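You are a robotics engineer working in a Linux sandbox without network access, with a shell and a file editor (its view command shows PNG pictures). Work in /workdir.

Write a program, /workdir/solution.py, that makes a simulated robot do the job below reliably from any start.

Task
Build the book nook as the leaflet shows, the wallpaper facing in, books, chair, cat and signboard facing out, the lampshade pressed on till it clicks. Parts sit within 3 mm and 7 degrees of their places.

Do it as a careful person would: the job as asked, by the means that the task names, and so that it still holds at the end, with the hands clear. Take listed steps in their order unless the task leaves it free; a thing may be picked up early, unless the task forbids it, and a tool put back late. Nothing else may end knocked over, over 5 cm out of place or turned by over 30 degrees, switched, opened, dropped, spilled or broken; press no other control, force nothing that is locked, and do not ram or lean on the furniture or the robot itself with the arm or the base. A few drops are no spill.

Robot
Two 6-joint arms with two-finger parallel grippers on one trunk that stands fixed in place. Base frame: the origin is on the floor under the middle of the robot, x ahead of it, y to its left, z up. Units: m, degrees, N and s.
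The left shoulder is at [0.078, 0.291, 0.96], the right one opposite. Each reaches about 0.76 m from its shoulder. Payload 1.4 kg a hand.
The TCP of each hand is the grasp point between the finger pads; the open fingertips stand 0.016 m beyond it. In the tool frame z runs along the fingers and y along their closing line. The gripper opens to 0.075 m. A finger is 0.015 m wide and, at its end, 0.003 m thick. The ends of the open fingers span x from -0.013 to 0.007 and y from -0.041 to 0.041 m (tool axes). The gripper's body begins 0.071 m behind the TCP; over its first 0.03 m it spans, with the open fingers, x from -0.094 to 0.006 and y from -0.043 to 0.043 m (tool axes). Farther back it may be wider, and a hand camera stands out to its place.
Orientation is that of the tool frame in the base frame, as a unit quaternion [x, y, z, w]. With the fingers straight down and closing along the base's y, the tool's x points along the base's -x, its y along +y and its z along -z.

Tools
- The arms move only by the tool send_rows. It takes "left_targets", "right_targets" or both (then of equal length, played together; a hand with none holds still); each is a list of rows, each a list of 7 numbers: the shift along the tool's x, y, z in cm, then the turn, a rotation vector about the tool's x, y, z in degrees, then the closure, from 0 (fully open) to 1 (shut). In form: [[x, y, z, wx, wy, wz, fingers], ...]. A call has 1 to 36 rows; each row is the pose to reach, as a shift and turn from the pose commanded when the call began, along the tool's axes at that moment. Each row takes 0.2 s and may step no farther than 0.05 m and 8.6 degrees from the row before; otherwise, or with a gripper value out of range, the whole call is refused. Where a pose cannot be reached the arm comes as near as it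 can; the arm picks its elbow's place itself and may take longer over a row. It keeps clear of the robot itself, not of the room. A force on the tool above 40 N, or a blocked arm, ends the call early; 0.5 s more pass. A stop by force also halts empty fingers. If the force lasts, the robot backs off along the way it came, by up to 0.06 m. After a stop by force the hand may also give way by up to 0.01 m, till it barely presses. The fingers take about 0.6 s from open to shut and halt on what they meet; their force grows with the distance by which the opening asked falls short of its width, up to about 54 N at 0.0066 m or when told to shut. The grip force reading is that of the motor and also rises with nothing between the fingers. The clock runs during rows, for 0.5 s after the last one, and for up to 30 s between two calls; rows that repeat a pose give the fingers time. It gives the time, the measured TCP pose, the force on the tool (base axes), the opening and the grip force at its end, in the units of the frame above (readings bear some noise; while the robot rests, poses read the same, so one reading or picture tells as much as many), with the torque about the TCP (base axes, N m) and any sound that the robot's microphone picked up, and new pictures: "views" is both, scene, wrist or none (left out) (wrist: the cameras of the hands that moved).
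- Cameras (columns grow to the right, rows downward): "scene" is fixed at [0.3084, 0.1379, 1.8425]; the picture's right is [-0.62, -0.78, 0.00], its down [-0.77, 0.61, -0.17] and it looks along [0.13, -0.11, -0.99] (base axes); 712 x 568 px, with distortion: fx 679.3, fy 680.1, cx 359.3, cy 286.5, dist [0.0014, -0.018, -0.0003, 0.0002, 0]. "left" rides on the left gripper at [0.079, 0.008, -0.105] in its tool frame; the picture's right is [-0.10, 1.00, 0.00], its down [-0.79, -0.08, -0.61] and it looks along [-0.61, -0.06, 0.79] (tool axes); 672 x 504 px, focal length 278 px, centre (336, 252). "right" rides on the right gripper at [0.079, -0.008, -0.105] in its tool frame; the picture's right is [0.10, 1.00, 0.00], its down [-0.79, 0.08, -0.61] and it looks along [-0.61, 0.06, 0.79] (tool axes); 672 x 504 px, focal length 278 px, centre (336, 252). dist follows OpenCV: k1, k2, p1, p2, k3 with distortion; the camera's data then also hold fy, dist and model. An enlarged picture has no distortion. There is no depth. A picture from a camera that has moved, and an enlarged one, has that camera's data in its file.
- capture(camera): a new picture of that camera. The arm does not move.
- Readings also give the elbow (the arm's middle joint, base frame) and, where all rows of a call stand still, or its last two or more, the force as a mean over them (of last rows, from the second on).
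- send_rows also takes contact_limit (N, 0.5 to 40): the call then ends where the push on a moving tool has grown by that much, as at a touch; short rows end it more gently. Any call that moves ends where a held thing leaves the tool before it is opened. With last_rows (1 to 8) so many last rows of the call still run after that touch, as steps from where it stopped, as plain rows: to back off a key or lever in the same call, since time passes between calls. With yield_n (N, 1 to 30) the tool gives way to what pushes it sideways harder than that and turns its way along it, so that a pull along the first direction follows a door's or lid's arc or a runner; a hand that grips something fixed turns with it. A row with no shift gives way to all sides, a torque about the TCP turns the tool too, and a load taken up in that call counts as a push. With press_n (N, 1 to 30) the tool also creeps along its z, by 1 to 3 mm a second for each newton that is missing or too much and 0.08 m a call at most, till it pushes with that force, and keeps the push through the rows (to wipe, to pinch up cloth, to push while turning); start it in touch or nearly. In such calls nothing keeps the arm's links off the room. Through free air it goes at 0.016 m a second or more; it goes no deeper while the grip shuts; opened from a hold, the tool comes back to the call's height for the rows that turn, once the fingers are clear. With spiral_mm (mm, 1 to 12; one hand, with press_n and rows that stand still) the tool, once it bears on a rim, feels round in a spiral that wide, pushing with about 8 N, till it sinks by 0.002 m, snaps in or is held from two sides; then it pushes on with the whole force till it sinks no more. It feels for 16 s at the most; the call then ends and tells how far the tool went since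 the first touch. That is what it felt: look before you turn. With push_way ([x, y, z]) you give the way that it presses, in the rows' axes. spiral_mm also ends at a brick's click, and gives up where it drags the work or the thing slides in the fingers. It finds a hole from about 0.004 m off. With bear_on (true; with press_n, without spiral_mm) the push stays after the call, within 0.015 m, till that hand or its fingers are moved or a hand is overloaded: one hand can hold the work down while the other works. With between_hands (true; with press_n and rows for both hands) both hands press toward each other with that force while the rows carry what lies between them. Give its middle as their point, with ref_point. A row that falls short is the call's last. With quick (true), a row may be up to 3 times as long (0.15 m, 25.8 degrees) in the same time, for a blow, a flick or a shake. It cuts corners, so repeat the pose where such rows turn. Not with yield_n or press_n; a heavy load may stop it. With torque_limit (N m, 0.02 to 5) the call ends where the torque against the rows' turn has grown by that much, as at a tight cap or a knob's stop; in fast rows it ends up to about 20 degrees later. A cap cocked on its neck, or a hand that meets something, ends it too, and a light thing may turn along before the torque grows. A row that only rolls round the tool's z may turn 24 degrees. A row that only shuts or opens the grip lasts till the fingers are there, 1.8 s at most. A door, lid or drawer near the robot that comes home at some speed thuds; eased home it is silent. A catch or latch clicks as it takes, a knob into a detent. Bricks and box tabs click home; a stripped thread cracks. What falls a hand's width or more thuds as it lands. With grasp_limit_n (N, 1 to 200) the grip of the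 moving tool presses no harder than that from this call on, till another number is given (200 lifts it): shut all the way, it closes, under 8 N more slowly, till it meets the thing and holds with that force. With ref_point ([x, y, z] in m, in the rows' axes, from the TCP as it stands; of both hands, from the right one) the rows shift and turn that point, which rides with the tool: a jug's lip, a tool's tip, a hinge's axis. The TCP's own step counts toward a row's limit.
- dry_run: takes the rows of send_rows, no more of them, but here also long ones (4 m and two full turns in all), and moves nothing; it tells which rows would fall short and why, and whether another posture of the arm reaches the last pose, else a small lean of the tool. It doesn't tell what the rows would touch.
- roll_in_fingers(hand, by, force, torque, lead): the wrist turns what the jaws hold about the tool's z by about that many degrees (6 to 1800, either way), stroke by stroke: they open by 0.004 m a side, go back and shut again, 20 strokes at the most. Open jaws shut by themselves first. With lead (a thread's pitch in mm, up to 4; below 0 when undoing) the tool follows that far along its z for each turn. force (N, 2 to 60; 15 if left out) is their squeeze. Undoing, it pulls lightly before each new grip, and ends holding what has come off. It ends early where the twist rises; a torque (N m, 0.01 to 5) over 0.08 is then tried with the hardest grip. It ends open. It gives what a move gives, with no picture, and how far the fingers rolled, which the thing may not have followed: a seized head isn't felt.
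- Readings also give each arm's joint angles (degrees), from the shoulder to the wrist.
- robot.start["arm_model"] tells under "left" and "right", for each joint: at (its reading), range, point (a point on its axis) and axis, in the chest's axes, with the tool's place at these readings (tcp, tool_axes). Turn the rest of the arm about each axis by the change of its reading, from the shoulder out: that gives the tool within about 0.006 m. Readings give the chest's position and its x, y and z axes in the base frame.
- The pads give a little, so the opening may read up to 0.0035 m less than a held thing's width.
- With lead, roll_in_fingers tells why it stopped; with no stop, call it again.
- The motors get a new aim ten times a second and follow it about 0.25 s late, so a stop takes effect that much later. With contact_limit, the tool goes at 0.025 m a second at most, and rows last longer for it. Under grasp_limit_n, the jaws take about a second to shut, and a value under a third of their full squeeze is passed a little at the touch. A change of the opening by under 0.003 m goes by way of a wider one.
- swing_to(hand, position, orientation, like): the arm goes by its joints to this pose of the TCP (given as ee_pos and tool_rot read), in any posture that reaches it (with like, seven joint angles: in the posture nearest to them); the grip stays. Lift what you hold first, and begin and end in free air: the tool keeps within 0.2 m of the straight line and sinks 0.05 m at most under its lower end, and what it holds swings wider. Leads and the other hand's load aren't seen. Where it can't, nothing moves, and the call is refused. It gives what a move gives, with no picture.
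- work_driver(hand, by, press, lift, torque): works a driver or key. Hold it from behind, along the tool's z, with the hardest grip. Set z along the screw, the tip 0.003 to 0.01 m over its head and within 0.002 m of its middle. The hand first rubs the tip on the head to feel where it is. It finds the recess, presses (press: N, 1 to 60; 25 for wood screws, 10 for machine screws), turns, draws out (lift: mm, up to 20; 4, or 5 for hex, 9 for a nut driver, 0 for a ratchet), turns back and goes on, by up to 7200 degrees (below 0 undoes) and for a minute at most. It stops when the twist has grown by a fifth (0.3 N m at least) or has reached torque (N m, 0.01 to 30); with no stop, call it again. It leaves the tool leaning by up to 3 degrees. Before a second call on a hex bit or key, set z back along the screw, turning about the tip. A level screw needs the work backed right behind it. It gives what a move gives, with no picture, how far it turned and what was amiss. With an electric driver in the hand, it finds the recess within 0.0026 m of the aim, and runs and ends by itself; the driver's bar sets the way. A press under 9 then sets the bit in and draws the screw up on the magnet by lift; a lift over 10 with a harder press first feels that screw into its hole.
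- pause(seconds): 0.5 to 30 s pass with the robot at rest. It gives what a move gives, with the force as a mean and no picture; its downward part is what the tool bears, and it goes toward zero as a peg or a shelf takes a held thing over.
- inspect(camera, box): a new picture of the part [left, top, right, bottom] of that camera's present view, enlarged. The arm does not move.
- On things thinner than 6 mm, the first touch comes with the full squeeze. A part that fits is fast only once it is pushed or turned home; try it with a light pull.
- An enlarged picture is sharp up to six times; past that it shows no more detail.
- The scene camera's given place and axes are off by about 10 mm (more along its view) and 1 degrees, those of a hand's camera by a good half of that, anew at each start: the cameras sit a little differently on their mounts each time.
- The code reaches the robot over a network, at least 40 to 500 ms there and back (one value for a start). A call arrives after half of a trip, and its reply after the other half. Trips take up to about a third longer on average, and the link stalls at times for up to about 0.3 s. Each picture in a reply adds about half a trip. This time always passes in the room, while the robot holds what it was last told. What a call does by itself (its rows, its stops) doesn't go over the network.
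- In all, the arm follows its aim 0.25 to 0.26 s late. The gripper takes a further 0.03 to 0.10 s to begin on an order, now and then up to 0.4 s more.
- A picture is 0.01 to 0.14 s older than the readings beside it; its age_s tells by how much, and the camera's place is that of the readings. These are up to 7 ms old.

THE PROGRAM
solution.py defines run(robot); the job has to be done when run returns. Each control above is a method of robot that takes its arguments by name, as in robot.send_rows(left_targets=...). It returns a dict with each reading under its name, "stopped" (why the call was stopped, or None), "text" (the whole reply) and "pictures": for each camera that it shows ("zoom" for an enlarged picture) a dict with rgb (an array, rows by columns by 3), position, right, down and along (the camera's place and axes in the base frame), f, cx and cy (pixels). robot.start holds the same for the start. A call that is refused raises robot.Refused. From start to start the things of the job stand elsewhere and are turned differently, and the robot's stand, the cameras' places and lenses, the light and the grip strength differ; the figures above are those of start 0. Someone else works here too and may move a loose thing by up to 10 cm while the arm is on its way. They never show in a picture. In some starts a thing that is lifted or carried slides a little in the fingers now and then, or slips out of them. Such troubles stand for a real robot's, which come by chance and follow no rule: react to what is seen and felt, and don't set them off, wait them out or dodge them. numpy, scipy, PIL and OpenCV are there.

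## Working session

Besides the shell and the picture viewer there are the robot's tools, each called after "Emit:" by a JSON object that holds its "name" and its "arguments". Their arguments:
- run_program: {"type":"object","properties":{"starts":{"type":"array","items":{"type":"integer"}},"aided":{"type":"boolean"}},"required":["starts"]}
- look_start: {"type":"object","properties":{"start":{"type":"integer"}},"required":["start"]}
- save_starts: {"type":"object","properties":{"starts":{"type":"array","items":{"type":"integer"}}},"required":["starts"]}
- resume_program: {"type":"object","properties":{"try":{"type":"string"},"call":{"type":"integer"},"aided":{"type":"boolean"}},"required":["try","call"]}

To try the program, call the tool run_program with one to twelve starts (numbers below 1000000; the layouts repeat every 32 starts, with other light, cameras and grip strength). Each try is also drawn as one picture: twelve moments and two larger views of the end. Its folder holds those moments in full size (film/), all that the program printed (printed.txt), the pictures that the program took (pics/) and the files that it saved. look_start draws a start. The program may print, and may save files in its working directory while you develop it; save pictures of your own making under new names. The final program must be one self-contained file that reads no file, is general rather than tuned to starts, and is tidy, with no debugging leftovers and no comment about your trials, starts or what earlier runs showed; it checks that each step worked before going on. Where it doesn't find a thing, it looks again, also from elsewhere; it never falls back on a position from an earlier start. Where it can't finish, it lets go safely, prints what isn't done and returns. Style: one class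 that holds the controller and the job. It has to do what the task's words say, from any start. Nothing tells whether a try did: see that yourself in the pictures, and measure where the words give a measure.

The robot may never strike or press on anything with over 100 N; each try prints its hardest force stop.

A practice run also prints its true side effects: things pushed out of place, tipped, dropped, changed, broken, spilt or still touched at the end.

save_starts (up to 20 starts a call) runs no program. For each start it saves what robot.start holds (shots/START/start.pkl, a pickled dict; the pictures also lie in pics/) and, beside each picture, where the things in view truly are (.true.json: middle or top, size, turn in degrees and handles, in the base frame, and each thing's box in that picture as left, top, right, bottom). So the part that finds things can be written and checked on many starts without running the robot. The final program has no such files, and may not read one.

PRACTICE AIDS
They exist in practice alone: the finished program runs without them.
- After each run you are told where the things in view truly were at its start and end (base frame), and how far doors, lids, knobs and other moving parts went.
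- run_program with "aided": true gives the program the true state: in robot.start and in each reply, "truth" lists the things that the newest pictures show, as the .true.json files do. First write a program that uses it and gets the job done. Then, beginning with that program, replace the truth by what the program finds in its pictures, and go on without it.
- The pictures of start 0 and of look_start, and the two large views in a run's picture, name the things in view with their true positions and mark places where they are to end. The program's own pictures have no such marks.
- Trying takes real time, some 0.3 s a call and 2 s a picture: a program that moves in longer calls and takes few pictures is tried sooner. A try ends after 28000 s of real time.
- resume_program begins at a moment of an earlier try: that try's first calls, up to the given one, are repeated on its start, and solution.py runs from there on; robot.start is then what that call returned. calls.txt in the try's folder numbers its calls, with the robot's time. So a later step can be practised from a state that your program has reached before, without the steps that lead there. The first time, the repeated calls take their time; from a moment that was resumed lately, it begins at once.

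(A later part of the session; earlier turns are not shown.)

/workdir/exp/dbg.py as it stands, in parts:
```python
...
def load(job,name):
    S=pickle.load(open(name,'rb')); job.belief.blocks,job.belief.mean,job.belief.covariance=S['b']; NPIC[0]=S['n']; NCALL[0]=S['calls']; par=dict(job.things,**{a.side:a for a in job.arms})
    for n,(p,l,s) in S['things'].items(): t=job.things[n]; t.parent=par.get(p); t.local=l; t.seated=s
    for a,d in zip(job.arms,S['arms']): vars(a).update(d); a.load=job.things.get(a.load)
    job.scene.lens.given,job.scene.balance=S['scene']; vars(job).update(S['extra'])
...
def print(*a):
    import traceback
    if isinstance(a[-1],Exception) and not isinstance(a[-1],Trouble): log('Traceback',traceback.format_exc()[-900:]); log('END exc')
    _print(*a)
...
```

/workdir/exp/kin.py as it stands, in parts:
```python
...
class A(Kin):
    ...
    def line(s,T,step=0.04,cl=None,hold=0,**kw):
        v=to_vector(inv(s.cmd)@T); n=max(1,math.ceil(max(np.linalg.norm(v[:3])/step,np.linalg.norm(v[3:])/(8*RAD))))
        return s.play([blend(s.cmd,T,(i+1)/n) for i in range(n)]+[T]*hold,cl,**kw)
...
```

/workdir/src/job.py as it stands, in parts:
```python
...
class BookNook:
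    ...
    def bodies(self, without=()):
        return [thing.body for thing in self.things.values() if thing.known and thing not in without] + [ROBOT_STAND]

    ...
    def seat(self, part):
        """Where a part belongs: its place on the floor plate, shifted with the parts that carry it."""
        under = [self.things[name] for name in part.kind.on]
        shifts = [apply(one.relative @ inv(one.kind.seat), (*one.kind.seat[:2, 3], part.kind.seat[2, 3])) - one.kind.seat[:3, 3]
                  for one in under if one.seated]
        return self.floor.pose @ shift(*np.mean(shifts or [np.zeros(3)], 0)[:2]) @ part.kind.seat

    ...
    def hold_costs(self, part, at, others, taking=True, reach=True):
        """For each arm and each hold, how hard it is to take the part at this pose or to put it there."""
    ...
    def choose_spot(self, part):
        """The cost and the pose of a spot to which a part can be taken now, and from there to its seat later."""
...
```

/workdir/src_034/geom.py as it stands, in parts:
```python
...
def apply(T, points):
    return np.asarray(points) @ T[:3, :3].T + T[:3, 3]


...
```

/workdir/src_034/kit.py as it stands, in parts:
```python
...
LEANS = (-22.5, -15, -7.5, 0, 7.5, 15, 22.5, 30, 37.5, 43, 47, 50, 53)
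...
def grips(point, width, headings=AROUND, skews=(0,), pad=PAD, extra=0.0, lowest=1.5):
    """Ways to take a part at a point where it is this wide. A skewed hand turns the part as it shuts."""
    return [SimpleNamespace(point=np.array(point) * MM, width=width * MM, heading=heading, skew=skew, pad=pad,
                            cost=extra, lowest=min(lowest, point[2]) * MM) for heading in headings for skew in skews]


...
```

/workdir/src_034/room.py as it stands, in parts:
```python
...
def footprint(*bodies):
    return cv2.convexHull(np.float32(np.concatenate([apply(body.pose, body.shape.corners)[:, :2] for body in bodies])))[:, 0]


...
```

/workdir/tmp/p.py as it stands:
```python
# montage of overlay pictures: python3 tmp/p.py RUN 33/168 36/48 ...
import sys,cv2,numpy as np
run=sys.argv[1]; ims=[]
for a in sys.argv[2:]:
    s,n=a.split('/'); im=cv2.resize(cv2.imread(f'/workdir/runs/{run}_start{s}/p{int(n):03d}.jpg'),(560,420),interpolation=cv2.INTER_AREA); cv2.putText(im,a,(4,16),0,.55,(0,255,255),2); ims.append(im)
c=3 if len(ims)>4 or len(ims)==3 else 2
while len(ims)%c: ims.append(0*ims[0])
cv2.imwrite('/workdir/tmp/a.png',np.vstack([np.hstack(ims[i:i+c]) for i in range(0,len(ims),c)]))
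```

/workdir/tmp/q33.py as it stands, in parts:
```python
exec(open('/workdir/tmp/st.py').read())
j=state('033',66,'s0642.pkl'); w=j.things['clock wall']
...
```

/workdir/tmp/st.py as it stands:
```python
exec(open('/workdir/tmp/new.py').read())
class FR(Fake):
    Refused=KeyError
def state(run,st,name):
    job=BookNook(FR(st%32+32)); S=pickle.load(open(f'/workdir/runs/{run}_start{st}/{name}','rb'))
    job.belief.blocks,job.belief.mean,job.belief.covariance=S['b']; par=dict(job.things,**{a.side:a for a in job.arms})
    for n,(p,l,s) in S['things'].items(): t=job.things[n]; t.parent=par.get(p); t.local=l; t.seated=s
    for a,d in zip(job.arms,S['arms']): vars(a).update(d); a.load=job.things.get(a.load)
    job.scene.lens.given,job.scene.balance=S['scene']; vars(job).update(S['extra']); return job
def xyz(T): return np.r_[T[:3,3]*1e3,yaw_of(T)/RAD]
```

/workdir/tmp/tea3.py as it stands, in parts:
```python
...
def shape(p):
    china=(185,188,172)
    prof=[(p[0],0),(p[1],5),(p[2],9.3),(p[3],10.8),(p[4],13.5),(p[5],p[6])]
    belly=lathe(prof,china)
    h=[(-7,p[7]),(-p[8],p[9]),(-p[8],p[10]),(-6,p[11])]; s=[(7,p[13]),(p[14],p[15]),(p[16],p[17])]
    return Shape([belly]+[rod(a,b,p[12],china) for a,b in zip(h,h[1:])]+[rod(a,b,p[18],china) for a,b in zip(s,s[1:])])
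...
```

View /workdir/runs/034_start66/film.png

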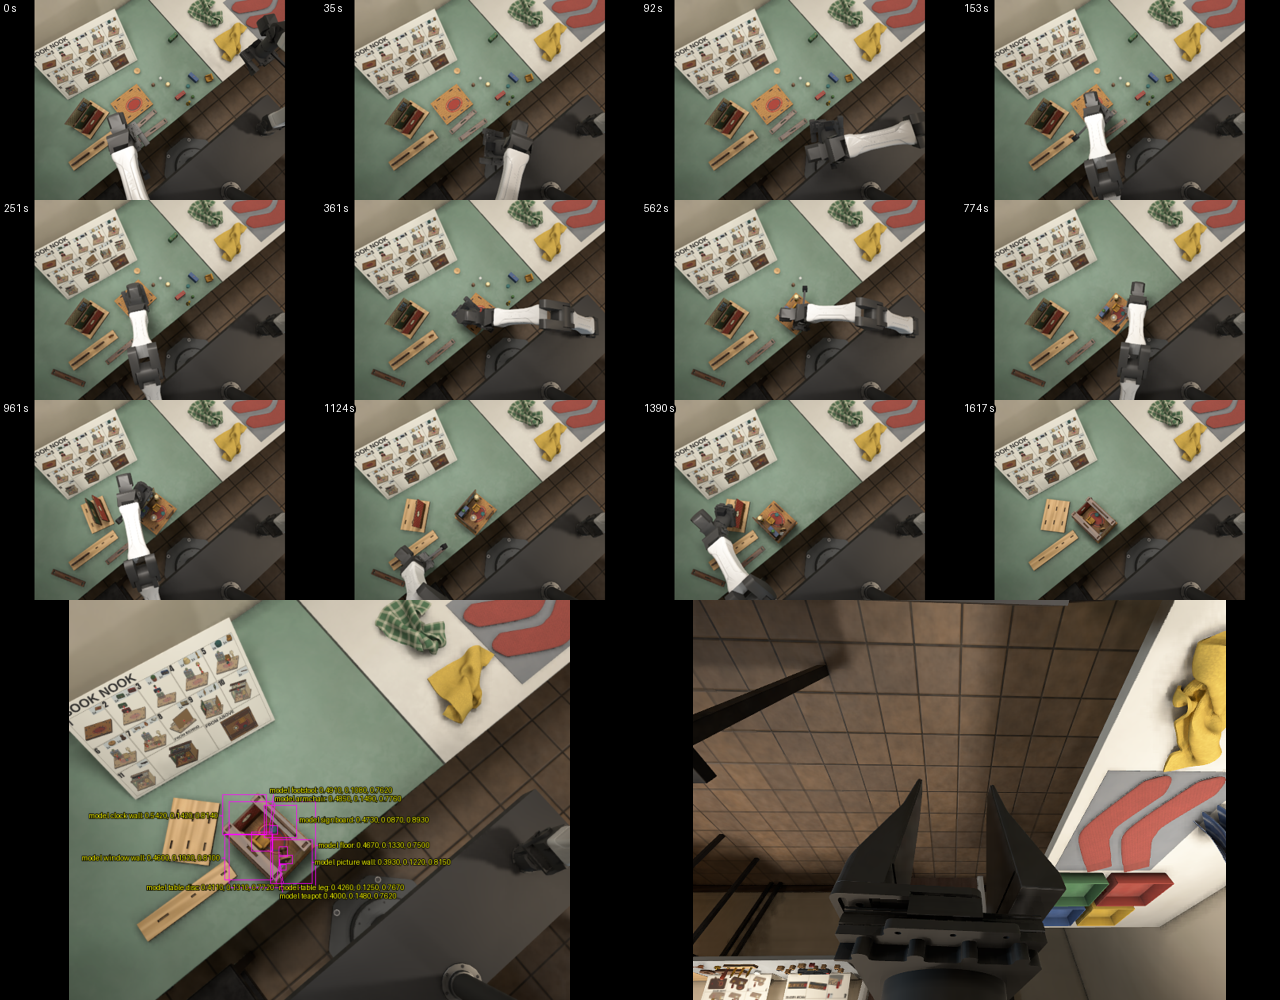

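```bash
cd /workdir && python3 tmp/sum.py 034 66; sed -n 797,887p runs/034_start66/log.txt | cut -c1-170; python3 tmp/p.py 034 66/219 66/221 66/223 66/225 66/226 66/227 66/228 66/230 66/233
```

```text
66 stow front | stow back | slide floor@92 | !floor is not where it was c94 p49 | slide floor@99 | red she:4 | green s:4 | blue sh:3 | watch | pot pla:3 | lamp st:4 | lampsha:3 | stow armchair | armchai:3 | watch | footsto:5 | table l:3 | table d:5 | stow teapot | teapot:3 | railing:3 | watch | watch | cat:8 | slide wall@458 | window :3 | watch | picture:10 | slide wall@560 | stow back | slide floor@588 | railing:10 | slide floor@606 | armchai:10 | slide floor@628 | !armchair is not where it was c633 p234 | slide floor@638 | !armchair is not where it was c641 p237 | slide floor@646 | !armchair is not where it was c649 p240 | slide floor@654 | !armchair is not where it was c657 p243 | slide floor@662 | !armchair is not where it was c665 p246 | slide floor@670 | !armchair is not where it was c673 p249 | clock w:5 | back be:5 | front b:6 | signboa:3 | END t1616 c786 p286 cpu108 []
> slide floor [431.2  25.1 755.  -79.3] [450.  145.  755.   10.7] t1127 c588 cpu74
  > take left railing lean 0 head 0 skew 0 [379.1 -23.5 755.1 -79.3] t1127 c588 cpu74
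      fit p219 l floor 0.85 n592 d [ 3.   0.2  2.9  0.  -0.3 -0.3] sd [1.8 1.7 1.5 0.2 0.3 0.3] 0.1s
      fit p219 l window wall 0.00 n7 d [0. 0. 0. 0. 0. 0.] sd [0.29 0.28 0.32 0.19 0.14 0.21] 0.0s
      fit p219 l window wall 0.00 n7 d [0. 0. 0. 0. 0. 0.] sd [0.6 0.6 0.4 2.5 0.2 0.5] 0.0s
      fit p219 l picture wall 0.00 n0 d [0. 0. 0. 0. 0. 0.] sd [0.37 0.26 0.32 0.14 0.15 0.13] 0.0s
      fit p219 l picture wall 0.00 n0 d [0. 0. 0. 0. 0. 0.] sd [0.6 0.6 0.4 2.5 0.3 0.5] 0.0s
      fit p219 l railing 0.97 n113 d [ 0.13  0.08  0.14 -0.14 -0.01 -0.03] sd [0.29 0.23 0.29 0.28 0.32 0.25] 0.0s
      fit p220 l floor 0.85 n591 d [-0.1 -0.8 -1.2 -0.2  0.1 -0. ] sd [0.5 0.5 0.5 0.1 0.1 0.1] 0.1s
      fit p220 l window wall 0.00 n0 d [0. 0. 0. 0. 0. 0.] sd [0.29 0.28 0.28 0.19 0.13 0.21] 0.0s
      fit p220 l window wall 0.00 n0 d [0. 0. 0. 0. 0. 0.] sd [0.6 0.6 0.3 2.5 0.2 0.5] 0.0s
      fit p220 l picture wall 0.00 n0 d [0. 0. 0. 0. 0. 0.] sd [0.36 0.26 0.28 0.13 0.14 0.13] 0.0s
      fit p220 l picture wall 0.00 n0 d [0. 0. 0. 0. 0. 0.] sd [0.6 0.6 0.3 2.5 0.2 0.5] 0.0s
      fit p220 l railing 0.80 n142 d [ 0.01  0.1  -0.05 -0.18 -0.02 -0.03] sd [0.24 0.19 0.25 0.21 0.26 0.18] 0.0s
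      fit p220 l railing 0.81 n135 d [-0.  -0.1  0.  -0.7 -0.  -0. ] sd [0.6 0.5 0.3 2.5 0.3 0.5] 0.0s
      fit p221 l floor 0.81 n559 d [ 1.3  0.5  0.9  0.5  1.7 -0.9] sd [2.9 2.9 1.5 1.8 1.8 2.3] 0.1s
      fit p221 l window wall 0.88 n181 d [-0.6 -0.3  0.3 -0.3 -0.1 -0. ] sd [0.3 0.3 0.5 0.2 0.1 0.2] 0.0s
      fit p221 l picture wall 0.00 n0 d [0. 0. 0. 0. 0. 0.] sd [0.38 0.26 0.32 0.14 0.15 0.13] 0.0s
      fit p221 l picture wall 0.00 n0 d [0. 0. 0. 0. 0. 0.] sd [0.6 0.6 0.4 2.5 0.2 0.5] 0.0s
      fit p221 l railing 0.81 n69 d [ 0.2  0.1  0.1 -0.9 -0.   0. ] sd [0.5 0.9 0.5 0.9 0.5 0.9] 0.0s
      fit p222 l floor 0.79 n555 d [ 0.5  0.1  0.5  0.7  2.1 -0. ] sd [2.  2.  1.  1.5 1.5 2. ] 0.1s
      fit p222 l floor 0.79 n557 d [ 0.5  0.1  0.5  0.7  2.1 -0.1] sd [15.1 15.1  1.   4.3  4.3  8.2] 0.2s
      fit p222 l window wall 0.89 n180 d [-0.47 -0.16  0.12 -0.29 -0.05  0.04] sd [0.31 0.28 0.48 0.17 0.14 0.17] 0.0s
      fit p222 l picture wall 0.00 n0 d [0. 0. 0. 0. 0. 0.] sd [0.37 0.27 0.32 0.14 0.15 0.13] 0.0s
      fit p222 l picture wall 0.00 n0 d [0. 0. 0. 0. 0. 0.] sd [0.6 0.6 0.4 2.5 0.2 0.5] 0.0s
      fit p222 l railing 0.76 n70 d [ 0.05 -0.09 -0.06 -0.27 -0.01 -0.08] sd [0.36 0.2  0.43 0.37 0.42 0.27] 0.0s
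      fit p222 l railing 0.73 n72 d [-0.1  0.3 -0.   0.5 -5.7  0.2] sd [15.  15.   0.4  4.   4.   8. ] 0.0s
      fit p223 l floor 0.73 n530 d [ 0.4 -0.2  1.7  1.6  2.9  0.1] sd [2.  2.  1.  1.5 1.5 2. ] 0.1s
      fit p223 l floor 0.73 n531 d [ 0.4 -0.2  1.7  1.6  2.9  0.1] sd [15.1 15.1  1.   4.3  4.3  8.2] 0.3s
      fit p223 l window wall 0.84 n188 d [-0.6 -0.1  0.6 -0.2 -0.1  0. ] sd [0.31 0.26 0.47 0.15 0.13 0.16] 0.0s
      fit p223 l picture wall 0.00 n0 d [0. 0. 0. 0. 0. 0.] sd [0.37 0.27 0.31 0.14 0.15 0.13] 0.0s
      fit p223 l picture wall 0.00 n0 d [0. 0. 0. 0. 0. 0.] sd [0.6 0.6 0.4 2.5 0.2 0.5] 0.0s
      fit p223 l railing 0.72 n75 d [-0.11  0.13  0.13  0.3   0.16  0.1 ] sd [0.34 0.16 0.41 0.27 0.37 0.2 ] 0.0s
      fit p223 l railing 0.73 n73 d [-0.2  0.4  0.1  0.9  0.4  0.3] sd [15.  15.   0.4  4.   4.   8. ] 0.1s
  > let_go t1152 c602 cpu77
      fit p224 l floor 0.77 n592 d [ 0.09 -0.12 -0.32  0.13  0.32 -0.29] sd [2.4 2.6 1.3 0.2 0.3 2. ] 0.1s
      fit p224 l floor 0.77 n586 d [ 0.1  -0.13 -0.35  0.14  0.31 -0.29] sd [5.6 5.6 1.3 0.2 0.3 4.5] 0.1s
      fit p224 l window wall 0.87 n288 d [-0.18  0.11 -0.06 -0.18 -0.07 -0.01] sd [0.25 0.21 0.29 0.14 0.13 0.15] 0.0s
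      fit p224 l picture wall 0.00 n0 d [0. 0. 0. 0. 0. 0.] sd [0.36 0.25 0.25 0.14 0.14 0.13] 0.0s
      fit p224 l picture wall 0.00 n0 d [0. 0. 0. 0. 0. 0.] sd [0.6 0.6 0.3 2.5 0.2 0.5] 0.0s
      fit p225 l floor 0.82 n598 d [-0.04 -0.09 -0.14  0.07 -0.02  0.01] sd [0.15 0.15 0.19 0.09 0.09 0.09] 0.1s
      fit p225 l window wall 0.87 n34 d [-0.   -0.06 -0.04 -0.01  0.01 -0.  ] sd [0.19 0.17 0.19 0.1  0.1  0.11] 0.0s
      fit p225 l picture wall 0.00 n0 d [0. 0. 0. 0. 0. 0.] sd [0.35 0.24 0.23 0.13 0.14 0.12] 0.0s
      fit p225 l picture wall 0.00 n0 d [0. 0. 0. 0. 0. 0.] sd [0.6 0.6 0.3 2.5 0.2 0.5] 0.0s
      fit p225 l railing 0.80 n165 d [-0.48 -0.09  0.04 -0.08 -0.31 -0.12] sd [0.5 0.5 0.2 0.5 0.5 0.9] 0.0s
    APPROVE p225 railing True [-0.42 -0.09 -0.   -0.09 -0.23 -0.12]
> slide floor [449.7  68.6 755.  -36.9] [450.  145.  755.   10.7] t1157 c606 cpu77
  > take right armchair lean 53 head 90 skew 13 [474.4  67.6 755.  -36.7] t1157 c606 cpu77
      fit p226 r floor 0.75 n594 d [-1.9  1.4  1.6  0.3  0.2 -0.5] sd [2.1 1.9 1.9 0.3 0.2 0.4] 0.1s
      fit p226 r floor 0.76 n586 d [-1.9  1.5  1.6  0.3  0.1 -0.5] sd [5.4 5.4 1.9 0.3 0.2 4. ] 0.2s
      fit p226 r window wall 0.92 n193 d [-0.12  0.04  0.03 -0.02  0.14  0.04] sd [0.23 0.25 0.23 0.12 0.11 0.13] 0.0s
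      fit p226 r picture wall 0.98 n194 d [-1.2 -0.3  0.2 -0.1  0.3 -0.1] sd [0.38 0.25 0.22 0.13 0.14 0.13] 0.0s
      fit p226 r armchair 0.82 n205 d [-0.2 -0.1 -0.   0.2 -0.  -0.6] sd [0.22 0.38 0.19 0.31 0.28 0.34] 0.0s
      fit p227 r floor 0.80 n393 d [-0.6  0.5  0.1  0.1  0.1 -0.1] sd [1.  0.7 1.  0.2 0.1 0.2] 0.1s
      fit p227 r window wall 0.77 n37 d [ 0.04  0.01 -0.05 -0.01  0.03 -0.01] sd [0.21 0.22 0.19 0.1  0.1  0.12] 0.0s
      fit p227 r window wall 0.78 n33 d [ 0.09 -0.01 -0.03 -0.09  0.02  0.  ] sd [0.5 0.5 0.3 2.5 0.2 0.5] 0.0s
      fit p227 r picture wall 0.98 n63 d [-0.42 -0.04 -0.12  0.01  0.08  0.04] sd [0.29 0.21 0.19 0.12 0.11 0.11] 0.0s
      fit p227 r armchair 0.86 n69 d [-0.13 -0.13  0.12  0.21  0.01 -0.27] sd [0.18 0.32 0.17 0.24 0.21 0.24] 0.0s
      fit p228 r armchair 0.50 n84 d [ 2.1  1.   0.3 -0.9 -1.2  1.4] sd [1.  1.1 1.2 1.1 1.4 1.3] 0.0s
      fit p228 r armchair 0.53 n90 d [-0.5  0.7  0.3 -1.1  0.   0.2] sd [1.  1.1 1.2 1.1 1.4 1.3] 0.0s
      fit p228 r armchair 0.56 n93 d [-3.2 -0.3  0.3 -1.3  1.3 -1.6] sd [1.  1.1 1.2 1.1 1.4 1.3] 0.0s
      fit p229 r floor 0.78 n466 d [ 1.5  0.1 -0.1  1.3  0.8  6.8] sd [2.9 2.8 1.5 1.8 1.8 2.2] 0.2s
      fit p229 r floor 0.75 n475 d [ 1.5  0.1 -0.1  1.4  0.9  6.8] sd [15.3 15.3  1.5  4.4  4.4  8.3] 0.2s
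      fit p229 r window wall 0.82 n35 d [ 0.32 -0.1  -0.16 -0.07  0.03 -0.09] sd [0.3 0.5 0.3 0.2 0.1 0.1] 0.0s
      fit p229 r picture wall 0.99 n175 d [ 0.7  0.1 -0.3  0.1  0.1 -0. ] sd [0.49 0.22 0.21 0.13 0.14 0.13] 0.0s
      fit p229 r armchair 0.62 n37 d [-1.8  0.1  0.5 -0.9  0.1  0.7] sd [1.  1.1 1.2 1.1 1.4 1.3] 0.0s
      fit p229 r armchair 0.62 n43 d [-4.4 -1.8  0.6 -2.   2.2 -5. ] sd [15.  15.   1.2  4.2  4.2  8.1] 0.0s
      fit p230 r floor 0.80 n482 d [ 0.7 -0.7 -0.6  1.6  1.   0.5] sd [2.  2.  1.  1.5 1.5 2. ] 0.2s
      fit p230 r window wall 0.89 n32 d [ 0.11  0.13 -0.23 -0.08  0.04 -0.03] sd [0.3 0.5 0.3 0.1 0.1 0.1] 0.0s
      fit p230 r picture wall 0.97 n194 d [ 0.11 -0.01  0.02  0.08 -0.    0.05] sd [0.48 0.21 0.2  0.12 0.13 0.13] 0.0s
      fit p230 r armchair 0.71 n48 d [-0.1  0.  -0.  -0.3  0.2  1. ] sd [0.5 0.7 0.3 0.6 0.7 1. ] 0.0s
      fit p230 r armchair 0.76 n52 d [-1.7 -3.6  0.  -2.4  2.2 -2.8] sd [15.  15.   0.3  4.   4.1  8.1] 0.0s
      fit p231 r floor 0.78 n478 d [ 0.1  0.3 -1.2  2.5  0.9 -0.4] sd [2.  2.  1.  1.5 1.5 2. ] 0.2s
      fit p231 r floor 0.79 n477 d [ 0.1  0.3 -1.1  2.5  0.9 -0.4] sd [15.1 15.1  1.   4.3  4.3  8.2] 0.2s
      fit p231 r window wall 0.98 n37 d [-0.09  0.31 -0.19 -0.05  0.03  0.02] sd [0.3 0.5 0.3 0.2 0.1 0.1] 0.0s
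      fit p231 r picture wall 0.97 n204 d [-0.09 -0.03  0.13  0.11  0.09  0.  ] sd [0.47 0.2  0.21 0.12 0.13 0.13] 0.0s
      fit p231 r armchair 0.66 n49 d [ 0.1  -0.34  0.22  0.19 -0.07  0.13] sd [0.3 0.6 0.2 0.5 0.4 0.7] 0.0s
      fit p231 r armchair 0.72 n44 d [-0.2  3.  -0.3 -3.1  0.4  5.9] sd [15.  15.   0.2  4.   4.   8. ] 0.0s
  > let_go t1198 c624 cpu81
      fit p232 r floor 0.67 n631 d [ 5.   3.1  3.2  0.5 -0.1  0.1] sd [2.7 2.7 2.  0.2 0.3 2. ] 0.2s
      fit p232 r floor 0.68 n629 d [ 5.   3.1  3.2  0.5 -0.1  0.1] sd [5.7 5.7 2.  0.2 0.3 4.5] 0.2s
      fit p232 r window wall 0.96 n147 d [0.05 0.03 0.17 0.04 0.19 0.07] sd [0.23 0.26 0.24 0.13 0.12 0.14] 0.0s
      fit p232 r picture wall 0.24 n333 d [-0.08  0.24 -0.28 -0.07 -0.05 -0.08] sd [0.29 0.18 0.21 0.12 0.11 0.12] 0.0s
      fit p232 r picture wall 0.96 n339 d [ 0.5  0.2  0.4 -4.  -0.1 -0.2] sd [0.6 0.5 0.3 2.5 0.2 0.5] 0.0s
      fit p233 r floor 0.65 n631 d [ 0.    0.   -0.12  0.05  0.03 -0.04] sd [0.14 0.21 0.15 0.09 0.09 0.1 ] 0.1s
      fit p233 r floor 0.64 n631 d [ 0.01 -0.03 -0.11  0.04  0.03 -0.06] sd [4.  4.  0.2 0.1 0.1 2. ] 0.2s
      fit p233 r window wall 0.97 n195 d [-0.01  0.04 -0.01 -0.    0.09  0.06] sd [0.15 0.19 0.15 0.1  0.09 0.1 ] 0.0s
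      fit p233 r picture wall 0.89 n167 d [-0.34 -0.4   0.31 -0.18  0.16  0.2 ] sd [0.25 0.27 0.16 0.2  0.14 0.16] 0.0s
      fit p233 r armchair 0.86 n202 d [ 0.  -0.  -0.2 -0.2 -0.1  2.1] sd [0.5 0.5 0.2 0.5 0.5 0.9] 0.0s
    APPROVE p233 armchair True [ 0.1 -0.1 -0.  -0.2 -0.1  2. ]
> slide floor [469.3 134.6 755.1   7.4] [450.  145.  755.   10.7] t1204 c628 cpu82
```

View /workdir/tmp/a.png

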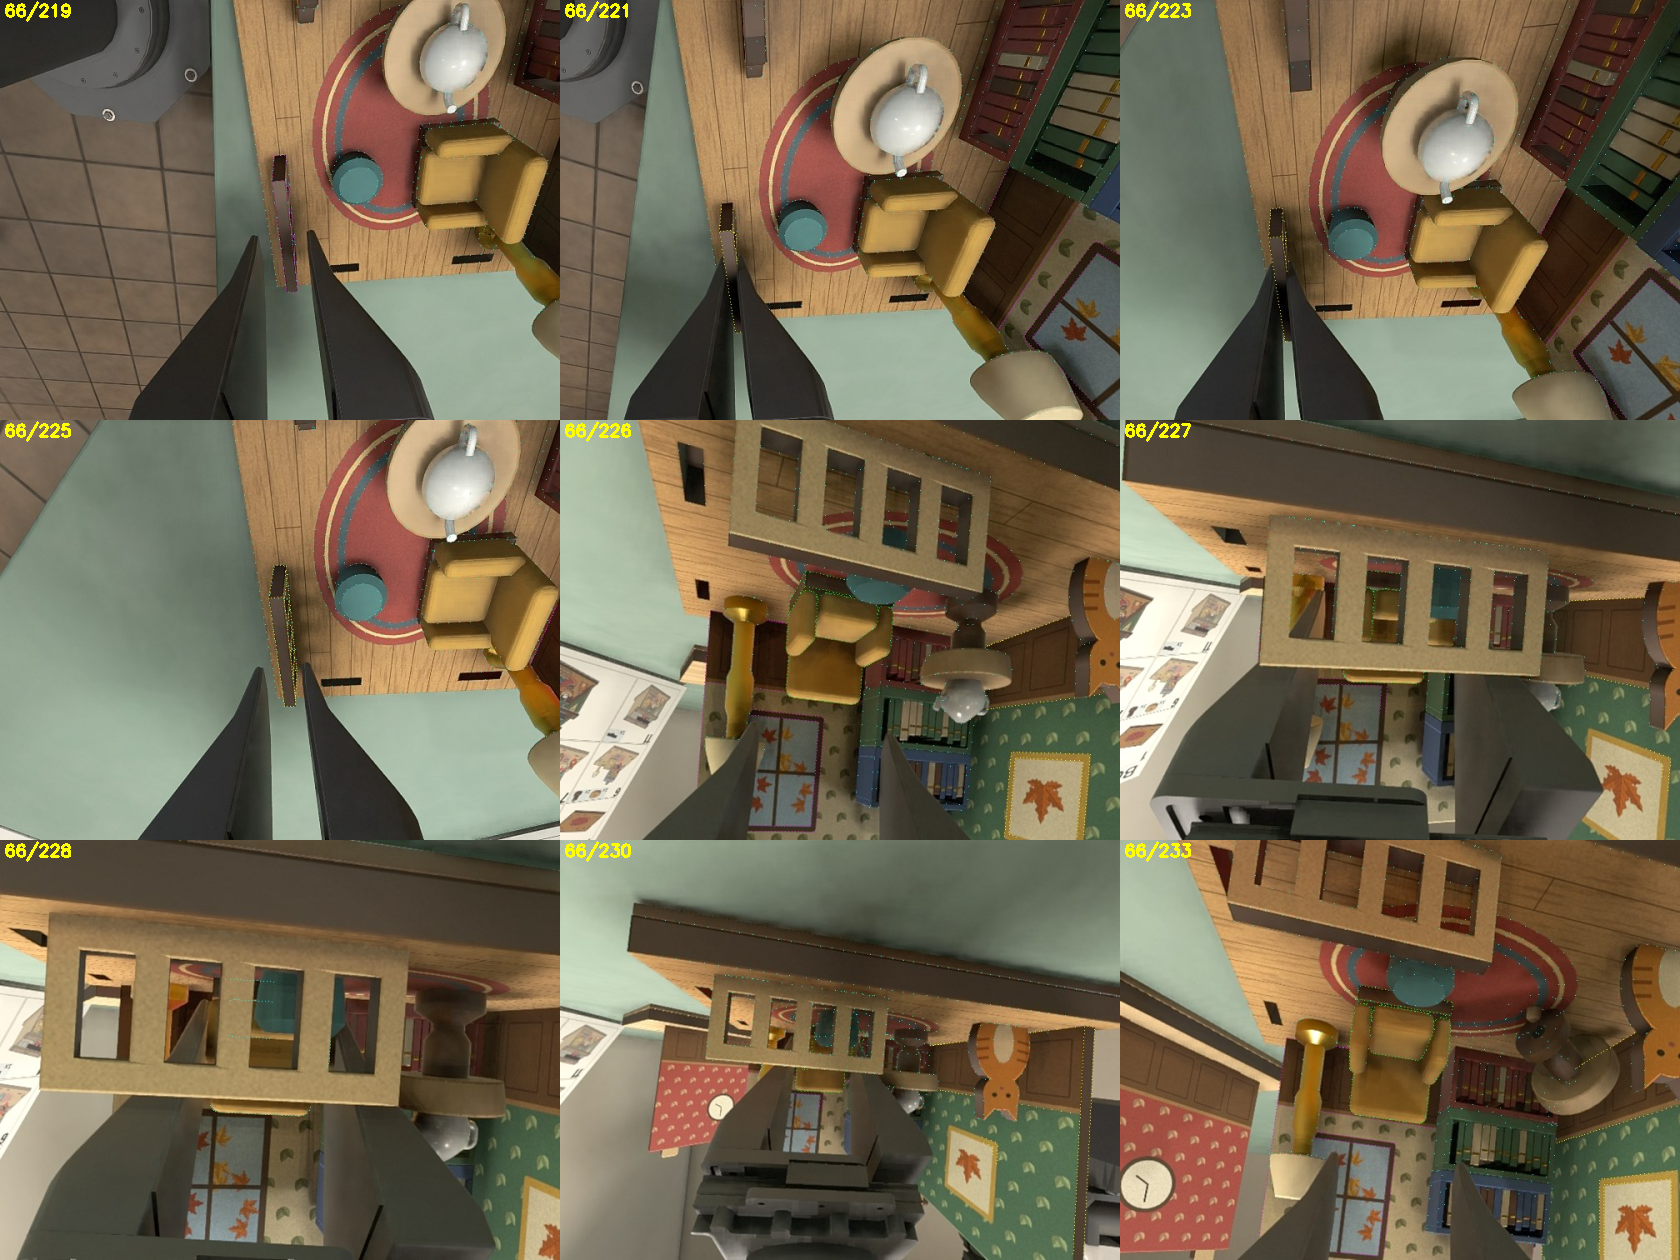

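```bash
cd /workdir && python3 tmp/sum.py 034 12 13; for s in 12 13; do grep -E "^ *> |TROUBLE|APPROVE|recognise armchair" runs/034_start$s/log.txt | cut -c1-150 | head -64; ls runs/034_start$s/s0*.pkl | tr '\n' ' ' | sed 's/runs.034_start..//g'; done
```

```text
12 stow back | slide floor@78 | watch | red she:3 | green s:4 | blue sh:3 | pot pla:3 | lamp st:4 | lampsha:3 | !armchair is out of reach c216 p94 | !armchair is out of reach c220 p95 | !armchair is out of reach c221 p96 | !armchair is out of reach c222 p97 | !armchair is out of reach c223 p98 | !armchair is out of reach c224 p99 | !armchair is out of reach c225 p100 | !armchair is out of reach c226 p101 | !armchair is out of reach c227 p102 | END t450 c227 p102 cpu45 ['arm
13 !teapot is not where it was c66 p38 | stow front | slide floor@88 | red she:3 | green s:3 | blue sh:3 | pot pla:3 | lamp st:5 | lampsha:3 | stow armchair | !armchair is not where it was c237 p102 | !armchair is out of reach c244 p105 | !armchair is out of reach c248 p106 | !armchair is out of reach c249 p107 | !armchair is out of reach c250 p108 | !armchair is out of reach c251 p109 | !armchair is out of reach c252 p110 | !armchair is out of reach c253 p111 | !armchair is out of reach c254 p112 | END t565 c254 p112 cpu50 ['arm
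> survey t12 c4 cpu1
    recognise armchair 1.56 [ 571.7 -133.4  740.   115.5]
> calibrate left t12 c22 cpu8
> calibrate right t53 c33 cpu10
> review t102 c50 cpu11
  > explore [] t102 c51 cpu12
> examine armchair t102 c51 cpu12
    recognise armchair 1.6 [ 578.4 -113.6  740.   117. ]
> examine blue shelf t113 c54 cpu12
> examine green shelf t117 c56 cpu13
> examine red shelf t123 c58 cpu13
> examine teapot t128 c60 cpu13
> take left back beam lean 7.5 head 180 skew 0 [353.2  98.  740.   93.3] t144 c64 cpu22
> set_down [460. 490. 740.  30.] 5 t162 c71 cpu22
  > let_go t174 c75 cpu22
> slide floor [493.1  65.3 755.  146.7] [ 390.   120.   755.  -168.5] t177 c78 cpu22
  > take left floor lean 7.5 head 193 skew 0 [493.1  65.3 755.  146.7] t177 c78 cpu22
  > let_go t205 c94 cpu23
> take right red shelf lean 22.5 head 180 skew 0 [ 386.8 -288.8  739.9   96. ] t209 c97 cpu30
> mount red shelf gap 19 in hand [ -6.9   0.2 -28.4  35.8  -0.1 176.3] t234 c105 cpu30
  > let_go t260 c115 cpu31
    APPROVE p57 red shelf True [ 0.21  0.04 -0.03 -0.11  0.08  0.11]
> take right green shelf lean 22.5 head 180 skew 0 [ 553.2 -276.3  739.9  112.8] t264 c118 cpu32
> mount green shelf gap 18.9 in hand [ -7.    0.1 -31.6  35.5  -0.1 176.3] t278 c126 cpu32
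  > let_go t295 c136 cpu33
    APPROVE p65 green shelf True [ 0.32  0.09 -0.01 -0.16 -0.1   0.25]
> take right blue shelf lean 30 head 180 skew 0 [ 440.9 -198.6  739.7  118.8] t298 c139 cpu33
> mount blue shelf gap 19.2 in hand [  -8.3   -0.   -28.   -46.8   -0.2 -173.7] t310 c146 cpu34
  > let_go t322 c153 cpu34
    APPROVE p72 blue shelf True [ 0.17  0.32 -0.02 -0.08  0.08  0.16]
> take left pot plant lean 22.5 head 300 skew 0 [ 342.5 -152.4  740.    -0. ] t326 c156 cpu34
> mount pot plant gap 16.1 in hand [ -3.5  -0.  -23.9  13.5  23.8  58.6] t354 c167 cpu35
  > let_go t365 c174 cpu36
    APPROVE p79 pot plant True [ 0.03  0.09  0.01 -0.45 -0.16  0.  ]
> take right lamp stand lean 15 head 0 skew 0 [ 465.8 -330.3  740.     0. ] t369 c177 cpu36
> mount lamp stand gap 10.5 in hand [ -5.5   0.3 -49.3   0.2  14.5   0.1] t392 c186 cpu36
  > let_go t408 c196 cpu37
    APPROVE p87 lamp stand True [-0.1   0.3  -0.01  0.12 -0.09 -0.  ]
> take right lampshade lean 15 head 30 skew 0 [ 383.6 -102.8  740.    -0.1] t412 c199 cpu37
> mount lampshade gap 24.6 in hand [ -1.    0.  -19.   -4.8  15.4 -29.7] t423 c206 cpu37
  > let_go t433 c213 cpu38
    APPROVE p94 lampshade True [-0.1  0.  -0.   0.6 -0.1  0. ]
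!! TROUBLE the armchair is out of reach t437 c216 p94
> review t440 c217 cpu39
  > explore [] t450 c220 cpu40
!! TROUBLE the armchair is out of reach t450 c220 p95
> review t450 c220 cpu40
  > explore [] t450 c221 cpu41
!! TROUBLE the armchair is out of reach t450 c221 p96
> review t450 c221 cpu41
  > explore [] t450 c222 cpu41
!! TROUBLE the armchair is out of reach t450 c222 p97
> review t450 c222 cpu42
  > explore [] t450 c223 cpu42
!! TROUBLE the armchair is out of reach t450 c223 p98
> review t450 c223 cpu43
  > explore [] t450 c224 cpu43
!! TROUBLE the armchair is out of reach t450 c224 p99
> review t450 c224 cpu43
  > explore [] t450 c225 cpu44
!! TROUBLE the armchair is out of reach t450 c225 p100
> review t450 c225 cpu44
  > explore [] t450 c226 cpu44
!! TROUBLE the armchair is out of reach t450 c226 p101
/s0051.pkl /s0054.pkl /s0056.pkl /s0058.pkl /s0060.pkl /s0064.pkl /s0078.pkl /s0097.pkl /s0118.pkl /s0139.pkl /s0156.pkl /s0177.pkl /s0199.pkl /s0216.pkl /s0220.pkl /s0221.pkl /s0222.pkl /s0223.pkl /s0224.pkl /s0225.pkl /s0226.pkl /s0227.pkl > survey t12 c4 cpu1
    recognise armchair 1.55 [608.4 149.7 740.  -72.7]
> calibrate left t12 c22 cpu8
> calibrate right t56 c33 cpu10
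> review t106 c50 cpu12
  > explore [] t106 c51 cpu12
> examine armchair t106 c51 cpu12
    recognise armchair 1.56 [609.1 175.2 740.  -70.4]
> examine blue shelf t116 c53 cpu13
> examine green shelf t135 c57 cpu13
> examine red shelf t156 c62 cpu13
> examine teapot t163 c64 cpu14
!! TROUBLE the teapot is not where it was t169 c66 p38
> review t172 c67 cpu15
  > explore [] t184 c71 cpu16
> examine teapot t184 c71 cpu16
> take left front beam lean 7.5 head 180 skew 0 [352.7 105.3 740.   88.7] t196 c74 cpu24
> set_down [430. 550. 740.  30.] 5 t216 c81 cpu24
  > let_go t229 c85 cpu24
> slide floor [458.1 133.9 754.8 -87.4] [430.  145.  754.9 -87.4] t232 c88 cpu24
  > take left floor lean 15 head 67.4 skew 0 [458.1 133.9 754.8 -87.4] t232 c88 cpu24
  > let_go t257 c103 cpu25
> take left red shelf lean 7.5 head 180 skew 0 [371.  -30.6 740.2  83.8] t261 c106 cpu33
> mount red shelf gap 19 in hand [  -1.6   -0.4  -30.6  -11.9   -0.  -179. ] t281 c113 cpu33
  > let_go t297 c120 cpu34
    APPROVE p59 red shelf True [ 0.18 -0.1  -0.01  0.04 -0.11 -0.33]
> take left green shelf lean 7.5 head 0 skew 0 [445.4  17.1 739.9  10.1] t301 c123 cpu34
> mount green shelf gap 19.2 in hand [ -1.6  -0.5 -32.3  -0.2   7.4   1.2] t313 c130 cpu35
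  > let_go t326 c137 cpu35
    APPROVE p66 green shelf True [ 0.29 -0.27 -0.05  0.01 -0.1  -0.18]
> take left blue shelf lean -15 head 180 skew 0 [451.4 -90.8 740.   18.9] t330 c140 cpu36
> mount blue shelf gap 19.1 in hand [   6.4   -0.4  -29.9   23.3   -0.  -177.9] t345 c148 cpu36
  > let_go t363 c156 cpu36
    APPROVE p73 blue shelf True [ 0.06 -0.4  -0.01 -0.06 -0.2  -0.17]
> take left pot plant lean 15 head 300 skew 0 [ 291.2 -118.3  740.    -0. ] t368 c159 cpu37
> mount pot plant gap 15.8 in hand [ -2.3   0.  -22.8   7.8  13.5  59.6] t382 c166 cpu37
  > let_go t395 c173 cpu38
    APPROVE p80 pot plant True [ 0.4  0.1 -0.  -0.5  0.1 -0. ]
> take left lamp stand lean 37.5 head 0 skew 0 [610.1  83.  740.   -0.1] t399 c176 cpu38
> mount lamp stand gap 10.3 in hand [-21.   -0.3 -41.8   0.   38.4   0.2] t411 c183 cpu38
  > let_go t430 c196 cpu39
    APPROVE p89 lamp stand True [-0.04 -0.08 -0.03 -0.19  0.05  0.  ]
> take right lampshade lean 30 head 15 skew 0 [ 450.2 -215.8  740.    -0. ] t435 c199 cpu39
> mount lampshade gap 24.8 in hand [ -1.9   0.1 -20.4  -3.9  28.4 -15.1] t457 c207 cpu40
  > let_go t470 c214 cpu41
    APPROVE p96 lampshade True [ 0.38  0.05 -0.05  0.12 -0.4   0.  ]
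> take left armchair lean 47 head 0 skew 0 [608.8 178.9 739.9 -69.9] t474 c217 cpu43
> set_down [610. 100. 740. -60.] 5 t505 c227 cpu43
  > let_go t516 c231 cpu44
> take left armchair lean 43 head 90 skew 0 [608.5  99.8 739.9 -60.3] t520 c234 cpu44
!! TROUBLE the armchair is not where it was t530 c237 p102
> review t533 c238 cpu44
    recognise armchair 1.55 [624.1 163.4 740.  -62.7]
  > explore [] t541 c241 cpu45
> examine armchair t541 c241 cpu45
    recognise armchair 1.6 [622.1 165.  739.9 -62.9]
!! TROUBLE the armchair is out of reach t552 c244 p105
> review t556 c245 cpu46
  > explore [] t565 c248 cpu46
!! TROUBLE the armchair is out of reach t565 c248 p106
> review t565 c248 cpu46
  > explore [] t565 c249 cpu47
!! TROUBLE the armchair is out of reach t565 c249 p107
> review t565 c249 cpu47
/s0051.pkl /s0053.pkl /s0057.pkl /s0062.pkl /s0064.pkl /s0071.pkl /s0074.pkl /s0088.pkl /s0106.pkl /s0123.pkl /s0140.pkl /s0159.pkl /s0176.pkl /s0199.pkl /s0217.pkl /s0234.pkl /s0241.pkl /s0244.pkl /s0248.pkl /s0249.pkl /s0250.pkl /s0251.pkl /s0252.pkl /s0253.pkl /s0254.pkl 
```

```bash
cd /workdir && cat >> tmp/st.py <<'EOF'
def plan(job,path='/workdir/tmp/a.png'):
    im=np.full((900,1500,3),255,np.uint8); px=lambda p:np.int32(np.c_[(0.8-p[:,1])*1000,(0.95-p[:,0])*1000])
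    cv2.polylines(im,[px(job.mat)],True,(0,160,0))
    for t in job.things.values():
        if t.known:
            o=px(footprint(t.body)); cv2.polylines(im,[o],True,(0,0,0) if not t.seated else (200,0,0))
            if t.kind.symmetry==1: cv2.line(im,*map(tuple,px(apply(t.pose,[(0,0,0),(0,t.shape.low[1]-.008,0)])).tolist()),(255,0,255))
            if not t.seated and not t.parent: cv2.putText(im,t.name,tuple(int(v) for v in o.mean(0)),0,.4,(0,0,200))
    for a in job.arms: cv2.circle(im,tuple(int(v) for v in px(a.base[None])[0]),680,(200,200,200))
    im=im[100:720,100:1300]; cv2.imwrite(path,im); return im
def table(job,p,costs):
    k=p.kind; n=len(LEANS)
    with np.printoptions(precision=1,linewidth=200):
        for a in (0,1):
            for g in range(0,len(k.holds),n):
                if np.isfinite(costs[a,g:g+n]).any(): print('   ','LR'[a],k.grips[g].point[0],k.grips[g].heading,k.grips[g].skew,costs[a,g:g+n])
EOF
cat > tmp/q39.py <<'EOF'
exec(open('/workdir/tmp/st.py').read())
ims=[]
for st,s in ((12,'s0216.pkl'),(13,'s0217.pkl'),(13,'s0244.pkl')):
    j=state('034',st-12,s) if 0 else None
    import builtins
    job=BookNook(FR(32)); S=pickle.load(open(f'/workdir/runs/034_start{st}/{s}','rb'))
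    job.belief.blocks,job.belief.mean,job.belief.covariance=S['b']; par=dict(job.things,**{a.side:a for a in job.arms})
    for n,(p,l,s_) in S['things'].items(): t=job.things[n]; t.parent=par.get(p); t.local=l; t.seated=s_
    for a,d in zip(job.arms,S['arms']): vars(a).update(d); a.load=job.things.get(a.load)
    job.scene.lens.given,job.scene.balance=S['scene']; vars(job).update(S['extra']); j=job
    p=j.things['armchair']; print(st,s,xyz(p.pose),xyz(j.floor.pose)); ims.append(plan(j))
    print(' take'); table(j,p,j.hold_costs(p,p.pose,j.bodies([p]))); print(' put'); table(j,p,j.hold_costs(p,j.seat(p),j.bodies([p]),False))
    print(' put room only'); table(j,p,j.hold_costs(p,j.seat(p),j.bodies([p]),False,False)[:1].repeat(2,0)*[[1],[np.inf]])
    print(j.choose_spot(p)[0])
cv2.imwrite('/workdir/tmp/a.png',np.vstack([ims[0],ims[2]]))
EOF
python3 tmp/q39.py; sed -i 's/job=BookNook(FR(st%32+32))/job=BookNook(FR(32))/' tmp/st.py
```

```text
12 s0216.pkl [ 582.28 -113.01  739.96  117.04] [ 393.68  121.16  755.05 -169.16]
 take
    L 0.0 180 0 [inf inf inf inf inf inf inf inf inf inf 2.8 3.  inf]
    L 0.0 180 13 [inf inf inf inf inf inf inf inf inf 4.5 3.5 4.2 inf]
    L 0.0 180 26 [inf inf inf inf inf inf inf inf inf 5.7 4.9 5.8 inf]
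    R 0.0 270 0 [inf inf inf inf inf inf 0.1 0.3 0.6 0.8 1.  1.3 3.4]
    R 0.0 270 -13 [inf inf inf inf inf inf 1.7 1.9 2.3 3.3 4.6 5.8 inf]
    R 0.0 270 13 [inf inf inf inf inf inf 1.8 2.  2.3 2.5 2.7 3.  5.1]
    R 0.0 270 -26 [inf inf inf inf inf inf 3.4 3.6 4.  4.2 7.3 inf inf]
    R 0.0 270 26 [inf inf inf inf inf inf 3.6 3.7 4.  4.2 4.5 4.7 6.8]
    R 0.0 0 13 [4.4 4.6 inf inf inf inf inf inf inf inf inf inf inf]
    R 0.0 0 -26 [inf inf inf inf inf inf inf inf 6.1 5.8 6.  6.8 inf]
    R 0.0 180 13 [inf inf inf inf inf inf inf 4.7 4.1 3.8 3.9 4.8 inf]
    R 0.0 180 -26 [6.4 6.6 inf inf inf inf inf inf inf inf inf inf inf]
    R 0.0 180 26 [inf inf inf inf inf inf 5.6 4.5 4.7 4.9 5.2 6.2 inf]
 put
 put room only
    L 0.0 270 0 [4.3 1.8 1.5 5.6 inf inf inf inf inf inf inf inf inf]
inf
13 s0217.pkl [608.83 178.94 739.87 -69.91] [433.95 143.12 754.91 -87.47]
 take
    L 0.0 270 26 [ 7. inf inf inf inf inf inf inf inf inf inf inf inf]
    L 0.0 0 0 [inf inf inf inf inf inf inf inf inf 4.6 3.8 4.  inf]
    L 0.0 0 13 [inf inf inf inf inf inf inf inf inf inf 6.3 5.6 inf]
    L 0.0 0 26 [inf inf inf inf inf inf inf inf inf inf 7.9 8.1 inf]
 put
    L 0.0 90 0 [inf inf inf inf inf inf inf inf inf 5.  3.2 2.3 1.7]
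    R 0.0 90 0 [inf inf inf inf inf inf inf inf inf 5.1 3.3 2.4 1.8]
 put room only
    L 0.0 90 0 [inf inf inf inf inf inf inf inf inf 4.8 3.  2.1 1.5]
    L 0.0 270 0 [2.1 1.7 1.5 5.6 inf inf inf inf inf inf inf inf inf]
14.665676056876954
13 s0244.pkl [626.34 165.43 739.91 -62.92] [433.86 143.23 754.95 -87.43]
 take
 put
    L 0.0 90 0 [inf inf inf inf inf inf inf inf inf 5.  4.3 2.3 1.7]
    R 0.0 90 0 [inf inf inf inf inf inf inf inf inf 5.1 4.4 2.4 1.8]
 put room only
    L 0.0 90 0 [inf inf inf inf inf inf inf inf inf 4.8 4.1 2.1 1.5]
    L 0.0 270 0 [2.1 1.7 1.5 5.6 inf inf inf inf inf inf inf inf inf]
inf
```

View /workdir/tmp/a.png

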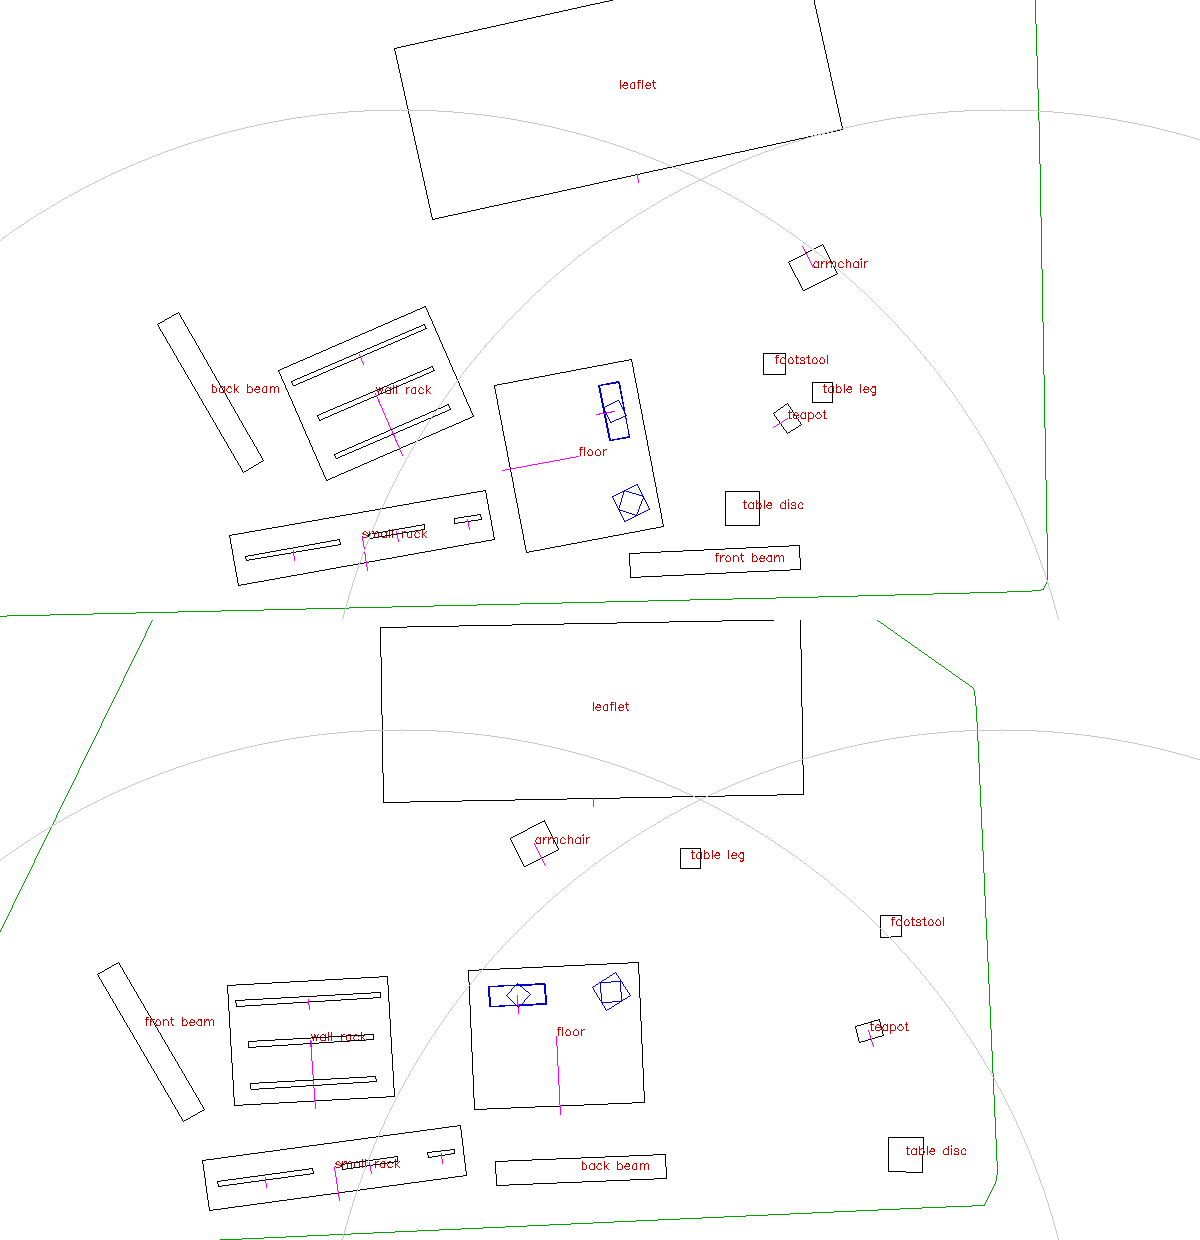

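Emit:
{"name": "save_starts", "arguments": {"starts": [14,15,16,17,18,19,20,21]}}

```text
shots/14: start.pkl, pics/000_scene.true.json, pics/000_right.true.json, pics/000_left.true.json
shots/15: start.pkl, pics/000_scene.true.json, pics/000_right.true.json, pics/000_left.true.json
shots/16: start.pkl, pics/000_scene.true.json, pics/000_right.true.json, pics/000_left.true.json
shots/17: start.pkl, pics/000_scene.true.json, pics/000_right.true.json, pics/000_left.true.json
shots/18: start.pkl, pics/000_scene.true.json, pics/000_right.true.json, pics/000_left.true.json
shots/19: start.pkl, pics/000_scene.true.json, pics/000_right.true.json, pics/000_left.true.json
shots/20: start.pkl, pics/000_scene.true.json, pics/000_right.true.json, pics/000_left.true.json
shots/21: start.pkl, pics/000_scene.true.json, pics/000_right.true.json, pics/000_left.true.json
```

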